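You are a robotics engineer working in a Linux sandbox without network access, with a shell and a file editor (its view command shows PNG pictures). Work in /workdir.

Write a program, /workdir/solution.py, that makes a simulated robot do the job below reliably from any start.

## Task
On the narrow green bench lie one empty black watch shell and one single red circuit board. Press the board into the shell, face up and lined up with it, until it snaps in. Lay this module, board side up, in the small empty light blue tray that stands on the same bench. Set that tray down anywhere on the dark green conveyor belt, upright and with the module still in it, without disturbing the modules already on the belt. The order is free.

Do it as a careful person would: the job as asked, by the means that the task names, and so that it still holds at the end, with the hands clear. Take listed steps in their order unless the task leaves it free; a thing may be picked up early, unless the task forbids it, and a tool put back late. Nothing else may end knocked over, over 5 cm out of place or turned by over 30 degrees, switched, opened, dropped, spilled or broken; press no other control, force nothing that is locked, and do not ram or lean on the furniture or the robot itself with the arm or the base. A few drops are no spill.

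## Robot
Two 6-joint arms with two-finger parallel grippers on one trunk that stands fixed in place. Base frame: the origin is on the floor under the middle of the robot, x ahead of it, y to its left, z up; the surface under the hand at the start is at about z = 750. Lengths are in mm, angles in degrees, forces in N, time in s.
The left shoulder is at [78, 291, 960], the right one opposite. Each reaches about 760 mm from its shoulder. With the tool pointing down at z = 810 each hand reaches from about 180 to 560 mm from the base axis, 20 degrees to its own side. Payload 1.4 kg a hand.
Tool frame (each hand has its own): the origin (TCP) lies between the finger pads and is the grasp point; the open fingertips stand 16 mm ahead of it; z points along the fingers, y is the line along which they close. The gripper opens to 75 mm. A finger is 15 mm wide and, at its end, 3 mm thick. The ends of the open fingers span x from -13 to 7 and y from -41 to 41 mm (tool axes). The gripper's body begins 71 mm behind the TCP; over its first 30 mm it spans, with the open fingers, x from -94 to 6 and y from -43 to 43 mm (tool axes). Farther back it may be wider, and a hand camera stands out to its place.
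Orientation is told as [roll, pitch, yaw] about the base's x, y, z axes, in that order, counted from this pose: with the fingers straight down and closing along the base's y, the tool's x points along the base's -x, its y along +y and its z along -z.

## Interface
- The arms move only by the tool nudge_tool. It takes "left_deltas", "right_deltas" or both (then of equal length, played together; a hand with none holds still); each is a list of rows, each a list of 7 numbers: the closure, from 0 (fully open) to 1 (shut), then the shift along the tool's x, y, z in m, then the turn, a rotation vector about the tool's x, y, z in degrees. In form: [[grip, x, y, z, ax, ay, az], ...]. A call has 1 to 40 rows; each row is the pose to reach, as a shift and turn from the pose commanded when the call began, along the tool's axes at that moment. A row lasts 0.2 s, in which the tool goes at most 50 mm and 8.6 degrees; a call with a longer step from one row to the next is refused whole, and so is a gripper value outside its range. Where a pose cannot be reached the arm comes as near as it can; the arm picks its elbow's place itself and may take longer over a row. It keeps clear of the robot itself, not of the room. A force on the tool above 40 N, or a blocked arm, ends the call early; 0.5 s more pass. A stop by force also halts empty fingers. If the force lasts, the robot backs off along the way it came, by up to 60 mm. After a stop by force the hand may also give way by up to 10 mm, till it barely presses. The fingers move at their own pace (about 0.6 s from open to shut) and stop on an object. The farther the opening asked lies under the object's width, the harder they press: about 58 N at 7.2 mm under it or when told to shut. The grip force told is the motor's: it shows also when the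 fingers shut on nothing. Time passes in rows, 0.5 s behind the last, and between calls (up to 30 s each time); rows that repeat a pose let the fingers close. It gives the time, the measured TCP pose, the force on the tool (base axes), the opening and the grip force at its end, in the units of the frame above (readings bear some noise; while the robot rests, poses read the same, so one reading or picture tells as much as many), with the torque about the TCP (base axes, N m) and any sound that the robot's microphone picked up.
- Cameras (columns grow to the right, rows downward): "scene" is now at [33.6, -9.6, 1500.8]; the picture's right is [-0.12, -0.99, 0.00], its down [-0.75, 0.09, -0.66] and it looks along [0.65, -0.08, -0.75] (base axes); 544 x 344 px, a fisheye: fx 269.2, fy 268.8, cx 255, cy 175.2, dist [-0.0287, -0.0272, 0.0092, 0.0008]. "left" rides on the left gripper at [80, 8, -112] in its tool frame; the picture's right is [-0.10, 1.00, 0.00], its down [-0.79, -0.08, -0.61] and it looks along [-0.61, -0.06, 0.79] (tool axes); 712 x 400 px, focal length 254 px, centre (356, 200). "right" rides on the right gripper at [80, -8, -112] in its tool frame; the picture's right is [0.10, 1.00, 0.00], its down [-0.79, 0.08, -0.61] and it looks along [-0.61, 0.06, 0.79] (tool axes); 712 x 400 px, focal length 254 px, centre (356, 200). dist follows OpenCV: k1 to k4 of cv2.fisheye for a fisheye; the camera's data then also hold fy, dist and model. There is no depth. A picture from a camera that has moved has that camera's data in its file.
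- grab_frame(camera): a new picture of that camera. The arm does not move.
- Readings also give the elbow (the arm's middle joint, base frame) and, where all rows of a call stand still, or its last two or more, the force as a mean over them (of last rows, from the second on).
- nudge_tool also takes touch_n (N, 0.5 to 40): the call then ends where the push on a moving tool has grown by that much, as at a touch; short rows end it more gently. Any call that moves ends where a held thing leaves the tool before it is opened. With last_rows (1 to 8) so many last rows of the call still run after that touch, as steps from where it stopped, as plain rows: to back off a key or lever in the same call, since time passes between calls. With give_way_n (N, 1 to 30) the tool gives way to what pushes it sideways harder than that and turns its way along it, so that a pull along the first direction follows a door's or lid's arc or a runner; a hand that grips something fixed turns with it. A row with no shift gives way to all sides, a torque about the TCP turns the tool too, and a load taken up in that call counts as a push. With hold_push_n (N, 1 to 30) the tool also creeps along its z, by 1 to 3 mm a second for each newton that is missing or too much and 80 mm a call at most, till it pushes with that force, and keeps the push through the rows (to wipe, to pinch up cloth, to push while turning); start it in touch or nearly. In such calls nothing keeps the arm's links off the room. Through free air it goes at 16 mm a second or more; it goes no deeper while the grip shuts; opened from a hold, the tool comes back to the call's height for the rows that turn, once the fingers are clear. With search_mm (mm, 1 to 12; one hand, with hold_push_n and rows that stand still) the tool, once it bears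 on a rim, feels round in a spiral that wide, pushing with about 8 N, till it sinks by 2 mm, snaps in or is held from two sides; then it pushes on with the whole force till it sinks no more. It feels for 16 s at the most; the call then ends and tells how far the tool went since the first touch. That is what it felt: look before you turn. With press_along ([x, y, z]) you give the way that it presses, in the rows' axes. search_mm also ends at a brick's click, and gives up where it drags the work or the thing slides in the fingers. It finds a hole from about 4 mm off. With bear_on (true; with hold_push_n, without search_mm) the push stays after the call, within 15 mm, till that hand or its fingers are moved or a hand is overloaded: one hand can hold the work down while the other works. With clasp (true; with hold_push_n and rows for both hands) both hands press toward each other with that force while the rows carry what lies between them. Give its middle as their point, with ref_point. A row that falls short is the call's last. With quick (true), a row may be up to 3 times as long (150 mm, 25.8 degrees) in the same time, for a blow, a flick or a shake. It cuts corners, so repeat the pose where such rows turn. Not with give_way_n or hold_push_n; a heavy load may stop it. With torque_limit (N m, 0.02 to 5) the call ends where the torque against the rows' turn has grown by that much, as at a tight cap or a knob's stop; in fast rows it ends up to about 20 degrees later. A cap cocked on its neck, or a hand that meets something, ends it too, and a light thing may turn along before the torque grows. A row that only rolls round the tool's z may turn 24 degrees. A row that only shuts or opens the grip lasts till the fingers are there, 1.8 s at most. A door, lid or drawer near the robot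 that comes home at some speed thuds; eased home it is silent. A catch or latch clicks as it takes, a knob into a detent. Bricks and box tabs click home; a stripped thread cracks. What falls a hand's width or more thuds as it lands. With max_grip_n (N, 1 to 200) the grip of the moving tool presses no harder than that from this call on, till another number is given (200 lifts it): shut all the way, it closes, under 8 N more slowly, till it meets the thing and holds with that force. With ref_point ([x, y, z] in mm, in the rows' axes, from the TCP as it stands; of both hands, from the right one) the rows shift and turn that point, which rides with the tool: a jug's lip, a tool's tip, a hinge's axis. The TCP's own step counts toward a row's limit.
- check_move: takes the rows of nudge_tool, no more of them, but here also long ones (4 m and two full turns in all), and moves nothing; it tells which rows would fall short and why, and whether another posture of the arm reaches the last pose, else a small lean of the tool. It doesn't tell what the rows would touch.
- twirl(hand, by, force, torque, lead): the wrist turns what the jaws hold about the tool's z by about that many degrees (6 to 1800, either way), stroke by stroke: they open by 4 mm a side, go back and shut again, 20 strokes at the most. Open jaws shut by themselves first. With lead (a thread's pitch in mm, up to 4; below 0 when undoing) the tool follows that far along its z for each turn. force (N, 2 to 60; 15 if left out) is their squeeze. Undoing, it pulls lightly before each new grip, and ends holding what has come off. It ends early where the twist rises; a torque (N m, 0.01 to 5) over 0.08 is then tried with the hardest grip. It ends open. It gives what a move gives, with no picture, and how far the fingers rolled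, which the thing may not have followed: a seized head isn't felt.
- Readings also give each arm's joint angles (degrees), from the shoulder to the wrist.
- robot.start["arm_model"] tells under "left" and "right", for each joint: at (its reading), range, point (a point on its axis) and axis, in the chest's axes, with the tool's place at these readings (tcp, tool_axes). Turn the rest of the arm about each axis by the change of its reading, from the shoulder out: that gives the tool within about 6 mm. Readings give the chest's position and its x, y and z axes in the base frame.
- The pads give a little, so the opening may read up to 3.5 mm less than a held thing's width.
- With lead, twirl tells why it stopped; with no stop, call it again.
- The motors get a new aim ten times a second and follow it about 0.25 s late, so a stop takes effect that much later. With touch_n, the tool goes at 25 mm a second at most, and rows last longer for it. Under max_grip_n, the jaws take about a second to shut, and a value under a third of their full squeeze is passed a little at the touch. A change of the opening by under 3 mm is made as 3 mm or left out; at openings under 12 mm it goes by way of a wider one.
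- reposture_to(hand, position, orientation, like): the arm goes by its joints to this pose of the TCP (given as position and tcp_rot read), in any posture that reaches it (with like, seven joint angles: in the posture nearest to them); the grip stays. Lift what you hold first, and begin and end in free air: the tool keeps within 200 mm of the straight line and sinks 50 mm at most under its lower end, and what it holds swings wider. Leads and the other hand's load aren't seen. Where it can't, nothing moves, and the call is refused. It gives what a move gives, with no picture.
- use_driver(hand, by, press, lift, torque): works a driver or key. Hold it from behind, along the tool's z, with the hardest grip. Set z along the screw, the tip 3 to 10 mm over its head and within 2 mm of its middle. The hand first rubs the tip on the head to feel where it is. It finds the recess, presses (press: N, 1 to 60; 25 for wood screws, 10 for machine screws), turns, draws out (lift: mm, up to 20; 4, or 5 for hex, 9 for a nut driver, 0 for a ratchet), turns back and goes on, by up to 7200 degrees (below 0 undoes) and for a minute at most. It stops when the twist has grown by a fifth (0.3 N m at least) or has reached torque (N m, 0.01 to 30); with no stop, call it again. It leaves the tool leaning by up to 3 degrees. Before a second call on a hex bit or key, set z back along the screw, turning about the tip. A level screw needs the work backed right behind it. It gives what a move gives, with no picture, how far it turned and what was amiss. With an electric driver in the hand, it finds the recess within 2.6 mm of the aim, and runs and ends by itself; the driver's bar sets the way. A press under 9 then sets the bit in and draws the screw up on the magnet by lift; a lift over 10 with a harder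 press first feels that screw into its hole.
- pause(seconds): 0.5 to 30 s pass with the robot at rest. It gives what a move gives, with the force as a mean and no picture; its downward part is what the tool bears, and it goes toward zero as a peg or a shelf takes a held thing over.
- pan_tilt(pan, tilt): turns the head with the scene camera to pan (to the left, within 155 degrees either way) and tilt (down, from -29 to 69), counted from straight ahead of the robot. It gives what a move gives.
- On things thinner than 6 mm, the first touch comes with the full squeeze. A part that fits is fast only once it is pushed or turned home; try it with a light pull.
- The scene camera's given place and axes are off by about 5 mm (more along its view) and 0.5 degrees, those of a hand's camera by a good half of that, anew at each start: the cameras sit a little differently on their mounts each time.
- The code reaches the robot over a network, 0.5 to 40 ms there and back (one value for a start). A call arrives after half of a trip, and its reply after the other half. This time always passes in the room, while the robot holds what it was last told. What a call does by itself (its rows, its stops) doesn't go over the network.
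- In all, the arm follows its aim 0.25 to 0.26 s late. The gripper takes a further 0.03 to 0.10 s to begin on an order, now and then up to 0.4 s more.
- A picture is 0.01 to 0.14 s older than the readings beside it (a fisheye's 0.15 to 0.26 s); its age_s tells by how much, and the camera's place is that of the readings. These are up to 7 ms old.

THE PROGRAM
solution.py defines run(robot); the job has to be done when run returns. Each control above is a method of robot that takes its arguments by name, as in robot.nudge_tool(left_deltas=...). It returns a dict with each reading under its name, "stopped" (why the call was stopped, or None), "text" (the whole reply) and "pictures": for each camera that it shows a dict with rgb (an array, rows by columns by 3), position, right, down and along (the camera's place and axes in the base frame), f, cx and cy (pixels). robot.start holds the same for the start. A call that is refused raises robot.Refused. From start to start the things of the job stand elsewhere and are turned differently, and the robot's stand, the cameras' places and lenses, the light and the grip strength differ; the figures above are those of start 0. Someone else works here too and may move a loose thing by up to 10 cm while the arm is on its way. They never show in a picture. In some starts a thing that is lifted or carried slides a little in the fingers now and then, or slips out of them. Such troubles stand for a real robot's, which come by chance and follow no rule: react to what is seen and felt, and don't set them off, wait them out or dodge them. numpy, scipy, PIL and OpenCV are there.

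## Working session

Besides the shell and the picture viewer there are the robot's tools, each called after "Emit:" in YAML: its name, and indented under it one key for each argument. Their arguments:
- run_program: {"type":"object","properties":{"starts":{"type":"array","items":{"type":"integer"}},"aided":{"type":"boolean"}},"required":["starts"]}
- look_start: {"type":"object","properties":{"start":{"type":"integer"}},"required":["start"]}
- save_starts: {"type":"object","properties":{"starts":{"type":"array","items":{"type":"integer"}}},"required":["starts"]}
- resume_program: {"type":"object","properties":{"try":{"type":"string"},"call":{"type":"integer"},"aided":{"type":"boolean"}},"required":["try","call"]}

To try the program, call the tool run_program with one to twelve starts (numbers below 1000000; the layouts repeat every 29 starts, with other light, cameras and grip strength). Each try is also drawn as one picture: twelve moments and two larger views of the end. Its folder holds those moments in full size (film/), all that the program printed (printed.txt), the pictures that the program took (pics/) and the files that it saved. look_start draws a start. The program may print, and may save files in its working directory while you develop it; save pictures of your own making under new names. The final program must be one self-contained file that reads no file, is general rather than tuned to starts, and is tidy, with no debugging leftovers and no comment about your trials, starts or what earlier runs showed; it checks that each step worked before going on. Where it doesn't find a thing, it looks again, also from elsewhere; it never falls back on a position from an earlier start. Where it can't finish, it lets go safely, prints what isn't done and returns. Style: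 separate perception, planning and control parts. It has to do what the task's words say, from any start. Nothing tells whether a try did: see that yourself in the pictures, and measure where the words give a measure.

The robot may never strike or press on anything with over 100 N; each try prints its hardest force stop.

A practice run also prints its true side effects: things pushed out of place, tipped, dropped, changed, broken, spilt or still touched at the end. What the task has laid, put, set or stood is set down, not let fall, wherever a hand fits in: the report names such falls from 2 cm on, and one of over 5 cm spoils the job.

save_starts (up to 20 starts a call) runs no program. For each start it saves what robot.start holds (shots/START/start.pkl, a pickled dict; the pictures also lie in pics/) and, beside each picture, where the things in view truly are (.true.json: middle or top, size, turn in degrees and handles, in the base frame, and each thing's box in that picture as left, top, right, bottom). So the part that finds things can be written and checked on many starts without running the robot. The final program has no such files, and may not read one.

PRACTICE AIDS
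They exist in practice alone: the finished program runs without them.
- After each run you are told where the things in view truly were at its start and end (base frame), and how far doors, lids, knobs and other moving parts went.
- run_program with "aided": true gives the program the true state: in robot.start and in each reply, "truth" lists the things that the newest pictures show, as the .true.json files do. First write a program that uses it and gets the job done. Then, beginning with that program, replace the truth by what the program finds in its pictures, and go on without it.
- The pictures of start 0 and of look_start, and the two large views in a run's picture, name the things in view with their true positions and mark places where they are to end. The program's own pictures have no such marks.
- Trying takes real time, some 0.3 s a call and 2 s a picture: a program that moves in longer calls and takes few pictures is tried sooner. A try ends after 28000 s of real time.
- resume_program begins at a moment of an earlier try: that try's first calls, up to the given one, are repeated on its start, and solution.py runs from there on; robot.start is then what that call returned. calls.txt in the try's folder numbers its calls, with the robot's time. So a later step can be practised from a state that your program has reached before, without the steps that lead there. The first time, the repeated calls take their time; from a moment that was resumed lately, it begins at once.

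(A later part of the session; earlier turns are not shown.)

```bash
cd /workdir; ls; wc -l src/*.py solution.py
```

```text
dev
mk.sh
mont.py
p.sh
pics
q.sh
runs
shots
solution.py
src
start0
tab.py
zoom.py
   109 src/a_common.py
    98 src/b_shapes.py
   240 src/c_fit.py
   171 src/d_search.py
    81 src/e_layout.py
    81 src/f_chain.py
    81 src/g_things.py
   257 src/h_plan.py
   180 src/i_scene.py
   145 src/k_arm.py
   381 src/m_job.py
  1894 solution.py
  3718 total
```

```bash
cd /workdir; cat src/a_common.py src/b_shapes.py src/c_fit.py
```

```text
"""Press a circuit board into a watch shell, lay the module in the tray, set the tray on the belt.

Lengths are in mm, angles in degrees and poses are 4 x 4 matrices.
"""
from dataclasses import dataclass, replace
from itertools import combinations, product

import cv2
import numpy as np
from scipy.optimize import least_squares
from scipy.spatial.transform import Rotation
from scipy.special import ndtr

BENCH_Z = 750.0
BELT_Z = 746.0
TIP_Z = 16.0
FULL_GAP = 75.0
HANDS = ("right", "left")


class Trouble(Exception):
    """A step did not work out."""


# --------------------------------------------------------------------------------------
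# Geometry
# --------------------------------------------------------------------------------------

def shift(x=0.0, y=0.0, z=0.0):
    pose = np.eye(4)
    pose[:3, 3] = x, y, z
    return pose


def turn(x=0.0, y=0.0, z=0.0):
    """A turn about the fixed x, y and z axes, in that order."""
    pose = np.eye(4)
    pose[:3, :3] = Rotation.from_euler("xyz", [x, y, z], degrees=True).as_matrix()
    return pose


def from_twist(twist):
    """The pose for a shift and a rotation vector."""
    pose = shift(*twist[:3])
    pose[:3, :3] = Rotation.from_rotvec(twist[3:], degrees=True).as_matrix()
    return pose


def to_twist(pose):
    return np.r_[pose[:3, 3], Rotation.from_matrix(pose[:3, :3]).as_rotvec(degrees=True)]


def inv(pose):
    return np.linalg.inv(pose)


def apply(pose, points):
    return np.asarray(points, float) @ pose[:3, :3].T + pose[:3, 3]


def yaw_of(pose):
    return float(np.degrees(np.arctan2(pose[1, 0], pose[0, 0])))


def tilt_of(pose):
    return float(np.degrees(np.arccos(np.clip(pose[2, 2], -1, 1))))


def levelled(pose, height):
    return shift(pose[0, 3], pose[1, 3], height) @ turn(z=yaw_of(pose))


def apart(first, second):
    """The level distance between two poses."""
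    return norm(first[:2, 3] - second[:2, 3])


def wrap(angle, period=360.0):
    return (angle + period / 2) % period - period / 2


def norm(vector):
    return float(np.linalg.norm(vector))


def rectangle(x, y, length, width):
    return np.array([[-1, -1], [1, -1], [1, 1], [-1, 1]]) * [length / 2, width / 2] + [x, y]


def disc(x, y, radius, corners=10):
    angle = np.arange(corners) * 2 * np.pi / corners
    return np.c_[np.cos(angle), np.sin(angle)] * radius + [x, y]


def rounded(length, width, radius):
    arcs = []
    for quarter, side in enumerate([(1, 1), (-1, 1), (-1, -1), (1, -1)]):
        angle = (np.linspace(0, 1, 4) + quarter) * np.pi / 2
        middle = np.array(side) * [length / 2 - radius, width / 2 - radius]
        arcs.append(np.c_[np.cos(angle), np.sin(angle)] * radius + middle)
    return np.vstack(arcs)


def at(outline, *heights):
    """The points of a flat outline at one or more heights."""
    return np.vstack([np.c_[outline, np.full(len(outline), z)] for z in heights])


DOWN = turn(y=180)


# --------------------------------------------------------------------------------------
# Perception: the shapes of the things
# --------------------------------------------------------------------------------------
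# A shape is a list of convex layers (material, points, role), painted first to last.
# Layers with the role "inside" show only through the layer with the role "window".

STUDS = at(rectangle(0, 0, 33.0, 26.9), 8.83)
PCB_SEAT_Z = 4.5
CELL = shift(32.0, 1.55, 1.07) @ turn(-1.8, 7.0, 8.25)
CELL_SIZE = np.array([19.2, 16.7, 3.75])
MOTOR = shift(-6.3, 22.7, 4.85) @ turn(x=23.5)
BOARD_AT_REST = shift(z=3.3) @ turn(0.5, -2.2)
TRAY_SIZE = np.array([176.0, 112.0, 48.0])
TRAY_FLOOR = np.array([140.0, 76.0, 4.0])
TRAY_SLOPE = 15.0


def shell_shape():
    """Origin under the middle; x points away from the orange patch."""
    top, opening = rounded(37.3, 31.3, 6.3), rounded(34.7, 28.8, 4.5)
    body = np.vstack([at(rounded(38.1, 31.6, 6.3), 0), at(rounded(38.9, 33.0, 6.3), 6.2), at(top, 8.5)])
    layers = [("wall", body, ""), ("rim", at(top, 8.5), ""), ("inner", at(opening, 8.5), "window"),
              ("floor", at(opening, 1.5), "inside"),
              ("display", at(rectangle(0, 0, 27.6, 21.55), 2.7), "inside"),
              ("patch", at(rectangle(-8.77, 0, 7.8, 12.15), 2.8), "inside")]
    layers += [(f"glue{j}", at(rectangle(0, 13.05 * j, 24.4, 1.8), 4.0), "inside") for j in (-1, 1)]
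    layers += [(f"stud{index}", at(disc(x, y, 0.9), z), "") for index, (x, y, z) in enumerate(STUDS)]
    return layers


def board_shape(role=""):
    """Origin on the middle of the red face; x points to the battery cell."""
    outline = np.array([[-16, -13.05], [16, -13.05], [16, 13.05], [-10.95, 13.05], [-16, 8.0]])
    pads = rectangle(-2.04, -4.06, 15.5, 3.76)
    parts = [("pcb", at(outline, -0.8, 0)), ("pink", at(rectangle(10.9, 6.8, 8.5, 3.85), 0)),
             ("print", at(rectangle(5.54, -1.68, 6.6, 2.2), 0))]
    for x, y in ((-13.24, -10.24), (12.26, 10.38), (-13.17, 10.12)):
        parts += [("ring", at(disc(x, y, 1.46), 0)), ("hole", at(disc(x, y, 0.6, 6), 0))]
    parts += [("chip", at(rectangle(-1.8, 1.58, 5.0, 5.0), 0, 0.5)),
              ("chip", at(rectangle(7.73, -6.73, 2.55, 2.55), 0, 0.6)),
              ("plug", at(rectangle(-12.64, -0.97, 2.74, 11.35), 0, 1.67)),
              ("plug", at(rectangle(-1.64, -9.89, 7.3, 2.6), 0, 1.53)),
              ("chip", at(pads, 0, 1.45)), ("pads", at(pads, 1.45)),
              ("can", at(rectangle(4.18, 7.23, 3.07, 3.07), 0, 1.0)),
              ("can", at(rectangle(11.18, 5.17, 3.6, 4.36), 0, 2.2)),
              ("blob", at(disc(12.83, -0.22, 2.67), 1.07))]
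    cell = rectangle(0, 0, *CELL_SIZE[:2])
    return [(material, points, role) for material, points in parts] + [
        ("cell side", apply(CELL, at(cell, -CELL_SIZE[2], 0)), ""),
        ("cell", apply(CELL, at(cell, 0)), ""),
        ("tape", apply(CELL, at(rectangle(-6.98, 0, 5.24, CELL_SIZE[1]), 0)), ""),
        ("motor side", apply(MOTOR, at(disc(0, 0, 4.34, 12), -2.7, 0)), ""),
        ("motor", apply(MOTOR, at(disc(0, 0, 3.94, 12), 0)), "")]


def tray_shape():
    """Origin under the middle; x runs along the long side."""
    body = np.vstack([at(rounded(148, 84, 3), 0), at(rounded(168, 104, 3), 43)])
    return [("tray side", body, ""), ("lip", at(rounded(*TRAY_SIZE[:2], 8), 43, 47.5), ""),
            ("tray wall", at(rounded(164, 100, 2), TRAY_SIZE[2]), "window"),
            ("tray floor", at(rectangle(0, 0, *TRAY_FLOOR[:2]), TRAY_FLOOR[2]), "inside")]


def placed(shape, pose):
    return [(material, apply(pose, points), role) for material, points, role in shape]


def finger_section(gap, side, levels):
    """Corners of a piece of finger; a level is (tool z, far x, thickness)."""
    return np.array([[x, side * (gap / 2 + y), z]
                     for z, far, thick in levels for x in (7.0, far) for y in (0.5, 0.5 + thick)])


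FINGER_LEVELS = [(TIP_Z, -4.5, 2.15), (-10.0, -28.0, 6.75), (-60.0, -94.0, 24.0)]


def fingertip_shape(gap):
    return [(f"finger{side}", finger_section(gap, side, FINGER_LEVELS[:2]), "") for side in (-1, 1)]


def corners_of(shape):
    return np.vstack([points for _, points, _ in shape])


SHELL, TRAY, SEATED_BOARD = shell_shape(), tray_shape(), board_shape("inside")
BOARD = placed(board_shape(), BOARD_AT_REST)
MODULE = SHELL + placed(SEATED_BOARD, shift(z=PCB_SEAT_Z))

COLOURS = {material: np.array(colour, float) for colour, materials in [
    ((15, 20, 18), "wall, inner, floor"), ((45, 48, 48), "rim, motor, cell side"),
    ((125, 122, 135), "display, glue-1, glue1, motor side"), ((183, 131, 71), "patch, ring"),
    ((235, 220, 170), "stud0, stud1, stud2, stud3"), ((180, 80, 88), "pcb"),
    ((215, 160, 160), "pink, hole"), ((80, 36, 38), "chip"), ((223, 171, 123), "pads"),
    ((240, 238, 238), "plug, print, can, cell"), ((116, 146, 194), "blob"), ((230, 206, 77), "tape"),
    ((5, 100, 170), "tray side"), ((15, 135, 235), "lip, tray wall"), ((45, 140, 240), "tray floor"),
] for material in materials.split(", ")}


# --------------------------------------------------------------------------------------
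# Perception: pictures, and fitting shapes to them
# --------------------------------------------------------------------------------------

@dataclass
class Photo:
    """A picture, the pose of its camera and the mask of the pixels that count."""
    rgb: np.ndarray
    pose: np.ndarray
    focal: np.ndarray
    centre: np.ndarray
    dist: np.ndarray = None
    free: np.ndarray = None

    def project(self, points):
        local = apply(inv(self.pose), points)
        radius = np.hypot(local[..., 0], local[..., 1])[..., None] + 1e-9
        if self.dist is None:
            return local[..., :2] / np.maximum(local[..., 2:], 1.0) * self.focal + self.centre
        angle = np.arctan2(radius, local[..., 2:])
        angle = angle * (1 + sum(k * angle ** (2 * i + 2) for i, k in enumerate(self.dist)))
        return local[..., :2] / radius * angle * self.focal + self.centre

    def hull(self, points, margin=0):
        """The mask of the pixels that show the convex hull of the points."""
        mask = np.zeros(self.free.shape, np.uint8)
        pixels = np.clip(self.project(points), -3000, 3000)
        cv2.fillConvexPoly(mask, cv2.convexHull(np.round(pixels * 8).astype(np.int32)), 1, shift=3)
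        return cv2.dilate(mask, np.ones((2 * margin + 1,) * 2)) > 0

    def within(self, points):
        """The same photo with all but the hull of some points masked out."""
        return replace(self, free=self.free & self.hull(points))

    def without(self, clouds, margin=1):
        """The same photo with the hulls of some clouds of points masked out."""
        return replace(self, free=np.all([self.free] + [~self.hull(points, margin) for points in clouds], axis=0))


@dataclass
class Body:
    """A shape, its supposed pose and how far that may be off along and about its own axes."""
    shape: list
    pose: np.ndarray
    doubt: tuple = (20, 20, 20, 4, 4, 20)


@dataclass
class Match:
    """Fitted poses, and the mean misfit of the pixels."""
    poses: list
    misfit: float

    @property
    def pose(self):
        return self.poses[0]


def coverage(corners, size, blur):
    """How much of each pixel the blurred convex hull of the corners covers: (slices, shares)."""
    hull = corners[cv2.convexHull(corners.astype(np.float32), returnPoints=False)[:, 0]]
    low = np.maximum(np.floor(hull.min(0) - 3 * blur).astype(int), 0)
    high = np.minimum(np.ceil(hull.max(0) + 3 * blur).astype(int) + 1, size[::-1])
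    if (high <= low).any() or len(hull) < 3:
        return (slice(0, 0), slice(0, 0)), np.zeros((0, 0))
    edges = np.roll(hull, -1, 0) - hull
    inward = np.c_[-edges[:, 1], edges[:, 0]] / (np.linalg.norm(edges, axis=1)[:, None] + 1e-9)
    across = inward[:, :1] * (np.arange(low[0], high[0]) - hull[:, :1])
    along = inward[:, 1:] * (np.arange(low[1], high[1]) - hull[:, 1:])
    depth = (across[:, None, :] + along[:, :, None]).min(0)
    return (slice(low[1], high[1]), slice(low[0], high[0])), ndtr(depth / blur)


def paint(layers, materials, size):
    """Each material's share of each pixel and what is left; a layer is (material, role, slices, shares)."""
    shares, rest, window = np.zeros((len(materials),) + size), np.ones(size), np.zeros(size)
    for _, role, box, share in layers:
        if role == "window":
            window[box] = share
    for material, role, box, share in reversed(layers):
        share = (np.minimum(share, window[box]) if role == "inside" else share) * rest[box]
        shares[materials.index(material)][box] += share
        rest[box] -= share
    return shares, rest


class ShapeFit:
    """Moves bodies until their painted image matches a photo.

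    Each material takes the even colour that fits best, so the light does not matter.
    """
    LENS_BLUR = 0.73
    OUTLIER = 40.0
    PIXEL_NOISE = 40.0
    PROBES = np.array([0.03, 0.03, 0.03, 0.1, 0.1, 0.1])
    WIDE, NARROW = (4, 4, 3, 2, 2, 1, 1, 0, 0, 0), (2, 1, 1, 0, 0, 0)

    def __init__(self, photo, bodies):
        self.photo, self.bodies = photo, bodies
        self.materials = sorted({layer[0] for body in bodies for layer in body.shape})

    def run(self, softening=WIDE):
        """One Gauss-Newton step for each softening, the blur in pixels that widens its reach."""
        poses = [body.pose for body in self.bodies]
        stiffness = 1 / np.concatenate([body.doubt for body in self.bodies]).astype(float) ** 2
        for soft in softening:
            if not self._compare(poses, soft):
                return Match(poses, np.inf)
            slopes = self._slopes(poses) / (self.PIXEL_NOISE * (1 + soft))
            errors = self.errors / (self.PIXEL_NOISE * (1 + soft))
            strayed = np.concatenate([to_twist(inv(b.pose) @ p) for b, p in zip(self.bodies, poses)])
            step = np.linalg.solve(slopes.T @ slopes + np.diag(stiffness),
                                   slopes.T @ errors - stiffness * strayed)
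            poses = [pose @ from_twist(part) for pose, part in zip(poses, step.reshape(-1, 6))]
        return Match(poses, self.misfit if self._compare(poses, 0) else np.inf)

    def _layers(self, body, pose):
        counts = np.cumsum([len(points) for _, points, _ in body.shape])[:-1]
        pixels = self.photo.project(apply(pose, corners_of(body.shape)))
        return [(material, role) + coverage(corners - self.corner, self.size, self.LENS_BLUR)
                for (material, _, role), corners in zip(body.shape, np.split(pixels, counts))]

    def _paint(self, layers_of_bodies):
        """One image of shares for each material, then some for a smooth background."""
        shares, rest = paint(sum(layers_of_bodies, []), self.materials, self.size)
        return np.moveaxis(np.concatenate([shares, rest * self.ramps]), 0, -1)

    def _sample(self, image):
        """The pixels in use, softened among themselves."""
        if not self.soft:
            return image[self.used]
        masked = np.dstack([image * self.used[..., None], self.used]).astype(np.float32)
        masked = cv2.GaussianBlur(masked, (0, 0), self.soft)[self.used].astype(float)
        return masked[:, :-1] / masked[:, -1:]

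    def _compare(self, poses, soft):
        """Paint the bodies, choose the colours and weigh the pixels. False if too little is seen."""
        points = np.vstack([apply(pose, corners_of(body.shape)) for body, pose in zip(self.bodies, poses)])
        pixels, margin = self.photo.project(points), 4 + 2 * soft
        low = np.maximum(np.floor(pixels.min(0) - margin), 0).astype(int)
        high = np.minimum(np.ceil(pixels.max(0) + margin), self.photo.rgb.shape[1::-1]).astype(int)
        if (high - low < 8).any():
            return False
        box = slice(low[1], high[1]), slice(low[0], high[0])
        self.corner, self.size, self.soft = low, (high[1] - low[1], high[0] - low[0]), soft
        y, x = np.mgrid[-1:1:self.size[0] * 1j, -1:1:self.size[1] * 1j]
        self.ramps = np.array([np.ones(self.size), x, y, x * y, x * x, y * y])
        self.layers = [self._layers(body, pose) for body, pose in zip(self.bodies, poses)]
        self.painted = self._paint(self.layers)
        covered = (self.painted[..., len(self.materials)] < 0.7).astype(np.uint8)
        self.used = (cv2.dilate(covered, np.ones((2 * margin - 1,) * 2)) > 0) & self.photo.free[box]
        if self.used.sum() < 60:
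            return False
        self.basis, image = self._sample(self.painted), self._sample(self.photo.rgb[box].astype(float))
        weights = np.ones(len(image))
        for _ in range(3):
            weighted = self.basis.T * weights
            self.solver = np.linalg.solve(weighted @ self.basis + 1e-2 * np.eye(len(weighted)), weighted)
            self.colours = self.solver @ image
            errors = image - self.basis @ self.colours
            excess = (errors ** 2).sum(1) / self.OUTLIER ** 2
            weights = 1 / (1 + excess)
        self.roots = np.sqrt(weights)[:, None]
        self.errors, self.misfit = (errors * self.roots).ravel(), float(np.log1p(excess).mean())
        return True

    def _slopes(self, poses):
        columns, colours = [], np.clip(self.colours, -60, 300)
        for index, (body, pose) in enumerate(zip(self.bodies, poses)):
            for probe in np.diag(self.PROBES):
                layers = list(self.layers)
                layers[index] = self._layers(body, pose @ from_twist(probe))
                change = self._sample((self._paint(layers) - self.painted) @ colours / probe.sum())
                columns.append(((change - self.basis @ (self.solver @ change)) * self.roots).ravel())
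        return np.array(columns).T


def nominal_mount(hand):
    """The pose of a hand's camera in its tool frame, as designed."""
    side = 1 if hand == "right" else -1
    axes = [[0.0975 * side, 0.9952, 0], [-0.7869, 0.0771 * side, -0.6122], [-0.6093, 0.0597 * side, 0.7907]]
    mount = shift(80, -7.85 * side, -112)
    mount[:3, :3] = Rotation.from_matrix(np.array(axes).T).as_matrix()
    return mount


def photo_from(picture, pose=None):
    if pose is None:
        pose = shift(*picture["position"])
        pose[:3, :3] = np.array([picture["right"], picture["down"], picture["along"]]).T
    focal = np.array([picture["f"], picture.get("fy", picture["f"])])
    centre = np.array([picture["cx"], picture["cy"]]) - 0.5
    rgb = np.asarray(picture["rgb"])
    return Photo(rgb, pose, focal, centre, picture.get("dist"), np.ones(rgb.shape[:2], bool))


def hand_photo(picture, tool, mount, gap):
    """A hand camera's picture, with the gripper masked out."""
    parts = [finger_section(gap, side, levels)
             for side in (-1, 1) for levels in (FINGER_LEVELS[:2], FINGER_LEVELS[1:])]
    parts.append(at(rectangle(-43, 0, 104, 126), -51, -100))
    return photo_from(picture, tool @ mount).without([apply(tool, part) for part in parts])


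def seen_fingertip(picture, mount, finger):
    """How far from its place a finger appears, over the green bench. None if it does not stand out."""
    photo = photo_from(picture, mount)
    photo.rgb = 3 * (photo.rgb[..., 1:2].astype(float) - photo.rgb[..., :1])
    column, row = np.round(photo.project(finger[1][0])).astype(int)
    photo.free[:] = False
    photo.free[row - 18:row + 26, column - 28:column + 28] = True

    def fit_of(pose):
        return -np.corrcoef(photo.hull(apply(pose, finger[1]))[photo.free], photo.rgb[photo.free, 0])[0, 1]

    start = max((shift(x, y) for x in range(-10, 11, 2) for y in range(-8, 9, 2)), key=fit_of)
    match = ShapeFit(photo, [Body([finger], start, (4, 4, 0.01, 0.01, 0.01, 0.01))]).run(ShapeFit.NARROW)
    return match.pose if match.misfit < 0.25 and fit_of(match.pose) > 0.7 else None


def fit_mount(shots, mount):
    """Correct a camera's place by where it sees its own fingertips; shots are (picture, gap)."""
    rays = []
    for picture, gap in shots:
        for finger in fingertip_shape(gap):
            tip, pose = finger[1][0], seen_fingertip(picture, mount, finger)
            if pose is not None:
                ray = apply(pose, tip) - mount[:3, 3]
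                rays.append((tip, np.eye(3) - np.outer(ray, ray) / (ray @ ray)))
    leash = np.eye(3) * (0.1 / 2.5) ** 2
    while len(rays) >= 4:
        place = np.linalg.solve(sum(across for _, across in rays) + leash,
                                sum(across @ tip for tip, across in rays) + leash @ mount[:3, 3])
        misses = [norm(across @ (tip - place)) for tip, across in rays]
        if max(misses) < 0.7:
            return shift(*(place - mount[:3, 3])) @ mount
        del rays[np.argmax(misses)]
    return None
```

```bash
cd /workdir; cat src/d_search.py src/e_layout.py src/f_chain.py src/g_things.py
```

```text
# --------------------------------------------------------------------------------------
# Perception: searching a picture for a shape
# --------------------------------------------------------------------------------------

def is_green(rgb):
    red, green, blue = np.moveaxis(rgb.astype(float), -1, 0)
    return (green > 1.15 * red + 4) & (green > 0.88 * blue)


def is_blue(rgb):
    red, green, blue = np.moveaxis(rgb.astype(float), -1, 0)
    return (blue > 1.15 * green + 10) & (blue > 1.7 * red + 10)


def is_red(rgb):
    red, green, blue = np.moveaxis(rgb.astype(float), -1, 0)
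    return (red > 1.15 * green + 6) & (red > blue)


class TopView:
    """A photo redrawn as a level plane would look from above. Columns run along x, rows along y."""

    def __init__(self, photo, low, high, height, scale):
        self.eye, self.height, self.scale = photo.pose[:3, 3], height, scale
        self.x, self.y = np.meshgrid(np.arange(low[0], high[0], scale), np.arange(low[1], high[1], scale))
        pixels = photo.project(np.dstack([self.x, self.y, np.full_like(self.x, height)])).astype(np.float32)
        self.rgb = cv2.remap(photo.rgb, pixels, None, cv2.INTER_LINEAR).astype(np.float32)
        self.seen = cv2.remap(photo.free.astype(np.uint8), pixels, None, cv2.INTER_NEAREST) > 0

    def shadow(self, points):
        """Where points come to lie in the plane, seen from the camera."""
        return (self.eye + (points - self.eye) * (self.height - self.eye[2]) / (points[:, 2:] - self.eye[2]))[:, :2]

    def blobs(self, mask, bridge, least_area):
        """The places of the pixels of each patch of a mask, with small gaps in it bridged."""
        joined = cv2.dilate(mask.astype(np.uint8), np.ones((int(bridge / self.scale) | 1,) * 2))
        count, labels = cv2.connectedComponents(joined)
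        patches = [mask & (labels == label) for label in range(1, count)]
        return [np.c_[self.x[patch], self.y[patch]] for patch in patches
                if patch.sum() * self.scale ** 2 >= least_area]


def sketch(view, shape, pose, radius, blur):
    """The shape in its usual colours, round its origin in a top view: (colours, coverage)."""
    size = (2 * radius + 1,) * 2
    layers = [(material, role) + coverage((view.shadow(points) - pose[:2, 3]) / view.scale + radius, size, blur)
              for material, points, role in placed(shape, pose)]
    materials = sorted({layer[0] for layer in shape})
    shares, rest = paint(layers, materials, size)
    return np.tensordot(shares, [COLOURS[material] for material in materials], (0, 0)), 1 - rest


def contrast(rgb, ground):
    """How colours differ from the ground's, by ratios, and more in hue than in brightness."""
    ratios = np.log((rgb + 30) / (ground + 30))
    return (ratios - 0.72 * ratios.mean(-1, keepdims=True)).astype(np.float32)


def search(photo, shape, near, reach, is_ground=is_green, allowed=None):
    """The place and yaw at which a shape that lies flat looks most like the photo: (pose, likeness).

    It looks within reach of the point near, whose height is that of the ground.
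    """
    points = corners_of(shape)
    extent = np.linalg.norm(points[:, :2], axis=1).max() + 1.5 * points[:, 2].max()
    footprint = norm(near - photo.pose[:3, 3]) / photo.focal[0]
    scale = max(extent / 45, 0.7 * footprint)
    radius, blur = int(extent / scale) + 4, max(0.9 * footprint / scale, 0.8)
    half = np.asarray(reach) + radius * scale
    view = TopView(photo, near[:2] - half, near[:2] + half + scale, near[2], scale)
    bare, best = is_ground(view.rgb) & view.seen, (shift(*near), 0.0)
    if bare.sum() < 50:
        return best
    ground = np.median(view.rgb[bare], axis=0)
    long_bar = np.ones((int(2.4 * extent / scale) | 1, 1), np.uint8)
    rails = cv2.morphologyEx((view.seen & ~bare).astype(np.uint8), cv2.MORPH_OPEN, long_bar, borderValue=0)
    seen = (view.seen & (cv2.dilate(rails, np.ones((3, 3))) == 0)).astype(np.float32)
    image = contrast(cv2.GaussianBlur(view.rgb, (0, 0), 0.6), ground) * seen[..., None]
    energy, trust = (image ** 2).sum(-1), 0.25 + 0.75 * seen
    x, y = view.x[radius:-radius, radius:-radius], view.y[radius:-radius, radius:-radius]
    open_to = 1.0 if allowed is None else allowed(x, y)
    for yaw in range(-180, 180, 10):
        colours, cover = sketch(view, shape, shift(*near) @ turn(z=yaw), radius, blur)
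        template = contrast(colours + (1 - cover[..., None]) * ground, ground)
        area = cv2.dilate((cover > 0.3).astype(np.float32), np.ones((5, 5)))
        likeness = open_to * 2 * cv2.matchTemplate(image, template, cv2.TM_CCORR) / (
            cv2.matchTemplate(energy, area, cv2.TM_CCORR)
            + cv2.matchTemplate(trust, (template ** 2).sum(-1), cv2.TM_CCORR))
        spot = np.unravel_index(likeness.argmax(), likeness.shape)
        if likeness[spot] > best[1]:
            best = shift(x[spot], y[spot], near[2]) @ turn(z=yaw), float(likeness[spot])
    return best


def without_blue(photo):
    """The same photo with the tray and the bins masked out."""
    blue = cv2.morphologyEx(is_blue(photo.rgb).astype(np.uint8), cv2.MORPH_OPEN, np.ones((19, 19)))
    return replace(photo, free=photo.free & (cv2.dilate(blue, np.ones((9, 9))) == 0))


def blue_outline(photo, shrink=3):
    """A smaller photo that shows only what is blue, for fitting the tray by its outline."""
    size = np.array(photo.rgb.shape[1::-1]) // shrink

    def small(mask):
        return cv2.resize(mask[:size[1] * shrink, :size[0] * shrink].astype(np.float32), tuple(size),
                          interpolation=cv2.INTER_AREA)

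    return Photo(100 * small(is_blue(photo.rgb))[..., None], photo.pose, photo.focal / shrink,
                 (photo.centre + 0.5) / shrink - 0.5, photo.dist, small(photo.free) > 0.99)


def slide_tray(photo, guess):
    """The pose near a guess at which the tray's outline holds most blue and least else: (pose, share of blue)."""
    photo, corners = blue_outline(photo, 6), corners_of(TRAY[:2])
    votes = np.where(photo.free, photo.rgb[..., 0] / 50 - 1, 0)

    def score(step):
        return votes[photo.hull(apply(guess @ shift(*step[:2]) @ turn(z=step[2]), corners))].sum() - norm(step)

    x, y, yaw = max(product(range(-42, 43, 7), range(-42, 43, 7), (-7, 0, 7)), key=score)
    pose = guess @ shift(x, y) @ turn(z=yaw)
    inside = photo.hull(apply(pose, corners)) & photo.free
    return pose, (votes[inside] > 0).sum() / max(inside.sum(), 200)


def refine(photo, shape, pose, doubt, softenings=(ShapeFit.WIDE, ShapeFit.NARROW)):
    """The best pose of a shape near a guess."""
    if shape is TRAY:
        photo, shape = blue_outline(photo), [("tray", points, "") for _, points, _ in TRAY[:2]]
    fit = ShapeFit(photo, [Body(shape, pose, doubt)])
    return min(map(fit.run, softenings), key=lambda match: match.misfit).pose


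def stud_pixels(photo, shell, reach=18):
    """The brass studs on the corners of the shell's rim that show near where they should: {index: pixel}."""
    brass = cv2.GaussianBlur(photo.rgb.astype(np.float32) @ np.float32([0, 1, -0.3]), (0, 0), 0.7)
    spots = cv2.morphologyEx(brass, cv2.MORPH_TOPHAT, cv2.getStructuringElement(cv2.MORPH_ELLIPSE, (7, 7)))
    rows, columns = np.indices(spots.shape)
    free, found = photo.free & np.pad(np.ones(np.array(spots.shape) - 6, bool), 3), {}
    expected, slips = photo.project(apply(shell, STUDS)), np.array(list(product(range(-reach, reach + 1), repeat=2)))
    nearby = cv2.remap(cv2.dilate(spots * free, np.ones((3, 3))), np.float32(expected + slips[:, None]), None,
                       cv2.INTER_NEAREST)
    slip = slips[(np.sqrt(nearby).sum(1) - 0.25 * np.linalg.norm(slips, axis=1)).argmax()]
    for index, (column, row) in enumerate(expected + slip):
        near = spots * (free & (np.hypot(columns - column, rows - row) <= 4.5))
        row, column = np.unravel_index(near.argmax(), near.shape)
        peak = np.hypot(columns - column, rows - row) <= 3
        weights = np.maximum(spots[peak] - 0.45 * near.max(), 0)
        if near.max() > 16 and free[peak][weights > 0].mean() > 0.85:
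            found[index] = weights @ np.c_[columns[peak], rows[peak]] / weights.sum()
    return found


def fit_studs(photo, shell, doubt):
    """The pose of the shell near a guess, by its studs: (pose, number of studs that agree on it)."""
    found = stud_pixels(photo, shell)

    def fit(indices):
        pixels = np.array([found[index] for index in indices])
        return least_squares(lambda twist: np.r_[
            (photo.project(apply(shell @ from_twist(twist), STUDS[list(indices)])) - pixels).ravel() / 0.25,
            twist / doubt], np.zeros(6))

    for count in range(len(found), 0, -1):
        best = min(map(fit, combinations(found, count)), key=lambda result: result.cost)
        if best.cost < 3 * count:
            return shell @ from_twist(best.x), count
    return shell, 0


# --------------------------------------------------------------------------------------
# Perception: the furniture
# --------------------------------------------------------------------------------------

@dataclass
class Box:
    pose: np.ndarray
    half: np.ndarray

    @staticmethod
    def between(low, high):
        low, high = np.array(low, float), np.array(high, float)
        return Box(shift(*(low + high) / 2), (high - low) / 2)

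    @staticmethod
    def over(places, height, margin):
        """A box that stands on the bench and covers some places."""
        return Box.between(np.r_[places.min(0) - margin, BENCH_Z - 20],
                           np.r_[places.max(0) + margin, BENCH_Z + height])


class Layout:
    """The bench, the belt and what stands in the way, from a picture of the head camera.

    Going forward: the bench begins at edge, the rail at rail and the belt at belt.
    """
    BEAM_Z = (1074.0, 1200.0)
    BIN_HEIGHT = 70.0
    POST_WIDTH = 44.0
    WIDTH = 520.0

    def __init__(self, photo):
        view = self._view_of(photo)
        green = np.r_[False, is_green(view.rgb)[np.abs(view.y[:, 0]) < 400].mean(0) > 0.3, False]
        strips = view.x[0, 0] + view.scale * (np.flatnonzero(np.diff(green)).reshape(-1, 2) - 0.5)
        strips = strips[strips[:, 1] - strips[:, 0] > 40]
        if len(strips) < 2:
            raise Trouble("the bench and the belt are not in view")
        (self.edge, self.rail), self.belt = strips[0], strips[1, 0]
        self.boxes = [Box.between((self.belt - 4, -2000, self.BEAM_Z[0]), (1200, 2000, self.BEAM_Z[1]))]
        self.bins = []

    def on_bench(self, x, y, margin=0.0):
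        inside = (x > self.edge + margin) & (x < self.rail - margin) & (np.abs(y) < self.WIDTH)
        return inside & self.outside_bins(x, y)

    def outside_bins(self, x, y):
        outside = True
        for box in self.bins:
            outside = outside & ((np.abs(x - box.pose[0, 3]) > box.half[0]) | (np.abs(y - box.pose[1, 3]) > box.half[1]))
        return outside

    def add_tall_things(self, photo):
        """The bins and the post, from a photo with the tray masked out."""
        view = self._view_of(photo)
        rim_scale = 1 - self.BIN_HEIGHT / (view.eye[2] - BENCH_Z)
        for places in view.blobs(is_blue(view.rgb) & view.seen & (view.x < self.belt + 60), 20, 1500):
            rim = view.eye[:2] + (places - view.eye[:2]) * rim_scale
            self.bins.append(Box.over(np.vstack([places, rim]), self.BIN_HEIGHT, 0))
        grey = (np.ptp(view.rgb, axis=-1) < 0.3 * view.rgb.max(-1)) & (view.rgb.min(-1) > 60)
        behind = (view.x > self.belt + 8) & (view.x < self.belt + 30) & self.outside_bins(view.x, view.y)
        middle = (self.rail + self.belt) / 2
        for places in view.blobs(grey & behind & view.seen, 0, 300):
            rays = places - view.eye[:2]
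            y = view.eye[1] + np.median(rays[:, 1] / rays[:, 0]) * (middle - view.eye[0])
            self.boxes.append(Box.over(np.array([[middle, y]]), 800, self.POST_WIDTH / 2))
        self.boxes += self.bins

    def add_low_things(self, photo):
        """Tools on the bench and modules on the belt, from a photo with the job's things masked out."""
        view = self._view_of(photo)
        tools = view.seen & ~is_green(view.rgb) & self.on_bench(view.x, view.y, 12)
        modules = view.seen & is_red(view.rgb) & (view.x > self.belt + 10) & self.outside_bins(view.x, view.y)
        self.boxes += [Box.over(places, 12, 5) for places in view.blobs(tools, 15, 150)]
        self.boxes += [Box.over(places, 30, 45) for places in view.blobs(modules, 15, 60)]

    @staticmethod
    def _view_of(photo):
        return TopView(photo, (120, -640), (800, 640), BENCH_Z, 2.5)


# --------------------------------------------------------------------------------------
# Planning: kinematics
# --------------------------------------------------------------------------------------

class Chain:
    """Closed-form kinematics of one arm.

    The joints are: the turn of the arm's plane, the shoulder, the elbow, the wrist's pitch,
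    its sway out of the plane and the tool's roll. A pitch is counted forward from straight up.
    """

    def __init__(self, model, chest):
        foot, shoulder, _, elbow, wrist, sway, _ = np.array(model["point"]) + chest
        tool = shift(*(np.array(model["tcp"]) + chest))
        tool[:3, :3] = np.array(model["tool_axes"]).T
        axis = np.array(model["axis"][5])
        hub = sway + axis * ((wrist - sway) @ axis)
        self.foot = np.r_[foot[:2], shoulder[2]]
        self.offset = norm((shoulder - foot)[:2])
        self.upper, self.fore, self.neck = norm(elbow - shoulder), norm(wrist - elbow), norm(hub - wrist)
        self.hub = apply(inv(tool), hub)
        bend = np.degrees(np.arccos((elbow - shoulder) @ (wrist - elbow) / self.upper / self.fore))
        crank = model["at"][3] - bend
        self.limits = np.array([(-90, 90), model["range"][1], np.array(model["range"][3]) - crank,
                                np.array(model["range"][4]) + crank, (-88, 88), model["range"][6]])

    def forward(self, joints):
        base, shoulder, elbow, wrist, sway, roll = joints
        return (shift(*self.foot) @ turn(z=base) @ shift(self.offset) @ turn(y=shoulder)
                @ shift(z=self.upper) @ turn(y=elbow) @ shift(z=self.fore) @ turn(y=wrist)
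                @ shift(z=self.neck) @ turn(x=-sway) @ turn(z=roll) @ shift(*-self.hub))

    def solve(self, poses):
        """The joint angles for one or many tool poses. Too far a pose gives a straight elbow."""
        x, z = poses[..., :3, 0], poses[..., :3, 2]
        hub = poses[..., :3, :3] @ self.hub + poses[..., :3, 3] - self.foot
        base = np.arctan2(hub[..., 1], hub[..., 0])
        out = np.stack([np.cos(base), np.sin(base), 0 * base], -1)
        pitch = np.arctan2((z * out).sum(-1), z[..., 2]) % (2 * np.pi)
        sway = np.arcsin(np.clip(np.cross(out, z)[..., 2], -1, 1))
        pivot = out * np.cos(pitch)[..., None] - np.multiply.outer(np.sin(pitch), [0, 0, 1])
        roll = np.arctan2((np.cross(pivot, x) * z).sum(-1), (pivot * x).sum(-1))
        ahead = (hub * out).sum(-1) - self.offset - self.neck * np.sin(pitch)
        above = hub[..., 2] - self.neck * np.cos(pitch)
        cosine = (ahead ** 2 + above ** 2 - self.upper ** 2 - self.fore ** 2) / (2 * self.upper * self.fore)
        elbow = np.arccos(np.clip(cosine, -1, 1))
        shoulder = np.arctan2(ahead, above) - np.arctan2(self.fore * np.sin(elbow),
                                                         self.upper + self.fore * np.cos(elbow))
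        return np.degrees(np.stack([base, shoulder, elbow, pitch - shoulder - elbow, sway, roll], -1))

    def links(self, joints):
        """The places of shoulder, elbow, wrist and hub, and the axis of the sway."""
        angles = np.radians(joints)
        base, pitches = angles[..., :1], np.cumsum(angles[..., 1:4], -1)
        out = np.concatenate([np.cos(base), np.sin(base), 0 * base], -1)

        def heading(pitch):
            return out * np.sin(pitch)[..., None] + np.multiply.outer(np.cos(pitch), [0, 0, 1])

        places = [self.foot + self.offset * out]
        for index, length in enumerate((self.upper, self.fore, self.neck)):
            places.append(places[-1] + length * heading(pitches[..., index]))
        return places + [heading(pitches[..., 2] - np.pi / 2)]

    def slack(self, joints):
        """How many degrees the joint that is nearest to a limit has left."""
        return np.minimum(joints - self.limits[:, 0], self.limits[:, 1] - joints).min(-1)

    def line(self, start, goal, step, angle=6.0):
        """Poses along a straight line, turned by way of the joints, so that none passes a limit."""
        first, last = self.solve(start), self.solve(goal)
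        change = last - first
        sweep = abs(change[0] - change[5]) + abs(change[1:4].sum()) + abs(change[4])
        count = int(np.ceil(max(norm(goal[:3, 3] - start[:3, 3]) / step, sweep / min(angle, step), 1)))
        poses = []
        for share in np.arange(1, count) / count:
            poses.append(self.forward(first + share * change))
            poses[-1][:3, 3] = start[:3, 3] + share * (goal[:3, 3] - start[:3, 3])
        return poses + [goal]


# --------------------------------------------------------------------------------------
# Planning: the things of the job, and where to take hold of them
# --------------------------------------------------------------------------------------

def outline_points(corners, spacing, *heights):
    """Points along the edges of a polygon, at some heights."""
    sides = [np.linspace(first, last, int(np.ceil(norm(last - first) / spacing)), endpoint=False)
             for first, last in zip(corners, np.roll(corners, -1, 0))]
    return at(np.vstack(sides), *heights)


@dataclass(eq=False)
class Thing:
    """A loose thing. Its origin lies on the ground; pose is None while it has not been seen.

    Its core is a part that never looks like the ground. The grasps are poses of the tool in its frame,
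    each with a cost. Held, it leaves the fingers open by about width; they come to it opened by play more.
    """
    name: str
    shape: list
    core: np.ndarray
    grasps: list
    width: float
    play: float
    squeeze: float
    walls: list = None
    pose: np.ndarray = None

    def __post_init__(self):
        corners = corners_of(self.shape)
        bounds = Box.between(corners.min(0), corners.max(0))
        self.walls = self.walls or [bounds]
        self.opening = self.width + self.play
        self.points = outline_points(rectangle(*bounds.pose[:2, 3], *2 * bounds.half[:2]),
                                     max(bounds.half[0] / 3, 16), 0, corners[:, 2].max())

    def boxes(self):
        return [] if self.pose is None else [Box(self.pose @ wall.pose, wall.half) for wall in self.walls]


def pinch(place, yaw, height):
    """Fingers pointing down, their tips over a place. At yaw 0 the camera is on the side of -x."""
    return shift(*place, height) @ turn(z=yaw) @ shift(1.25, 0, TIP_Z) @ DOWN


SEATING = shift(z=PCB_SEAT_Z) @ inv(BOARD_AT_REST)
CELL_YAW = yaw_of(CELL)
CELL_GRASPS = [(pinch(CELL[:2, 3], CELL_YAW, 1.0), 0.0),
               (pinch(apply(CELL, [2.5, 0, 0])[:2], CELL_YAW + 180, 1.0), 0.15)]
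PRESSES = [(pinch((0, 0), yaw, PCB_SEAT_Z + 2.5), cost)
           for yaw, cost in ((0, 0.0), (180, 0.05), (90, 0.05), (-90, 0.05))]


def make_things():
    """The shell, the board, the module that they become, and the tray."""
    core = at(rectangle(0, 0, 26, 20), 3.5)
    shell = Thing("shell", SHELL, core, [(pinch((0, 0), yaw, 3.0), 0.0) for yaw in (0, 90, 180, -90)], 35.5, 19, 12)
    board = Thing("board", BOARD, core, CELL_GRASPS, 16, 13, 20)
    module = Thing("module", MODULE, core, [(SEATING @ grasp, cost) for grasp, cost in CELL_GRASPS], 16, 13, 20)
    walls, grasps = [], []
    for yaw in (0, 90, 180, -90):
        out, length = TRAY_SIZE[:2] if yaw % 180 == 0 else TRAY_SIZE[1::-1]
        lip = turn(z=yaw) @ shift(out / 2 - 3.5, 0, TRAY_SIZE[2] - 5) @ turn(y=TRAY_SLOPE)
        walls.append(Box(lip @ shift(z=-19), np.array([3, length / 2, 25])))
        leans = ((0, 0.0), (18, 0.02)) if length > out else ((0, 0.1),)
        grasps += [(lip @ turn(z=side) @ turn(y=lean) @ DOWN, cost) for side in (-90, 90) for lean, cost in leans]
    tray = Thing("tray", TRAY, at(rectangle(0, 0, *TRAY_FLOOR[:2]), 12, 36), grasps, 6.5, 28, 30, walls)
    return shell, board, module, tray


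def gripper_points(gap):
    """Points on the outside of the gripper and its camera, in the tool frame."""
    levels, fars, thicks = np.array(FINGER_LEVELS[::-1]).T
    points = []
    for z in (TIP_Z, 5, -10, -26, -43, -60):
        far, y = np.interp(z, levels, fars), gap / 2 + np.interp(z, levels, thicks)
        points += [(x, side * y, z) for x in np.linspace(7, far, 2 + int(-far / 35)) for side in (-1, 1)]
    body = outline_points(rectangle(-44, 0, 100, 120), 50, -75)
    return np.vstack([points, body, outline_points(rectangle(70, 0, 70, 56), 40, -100)])
```

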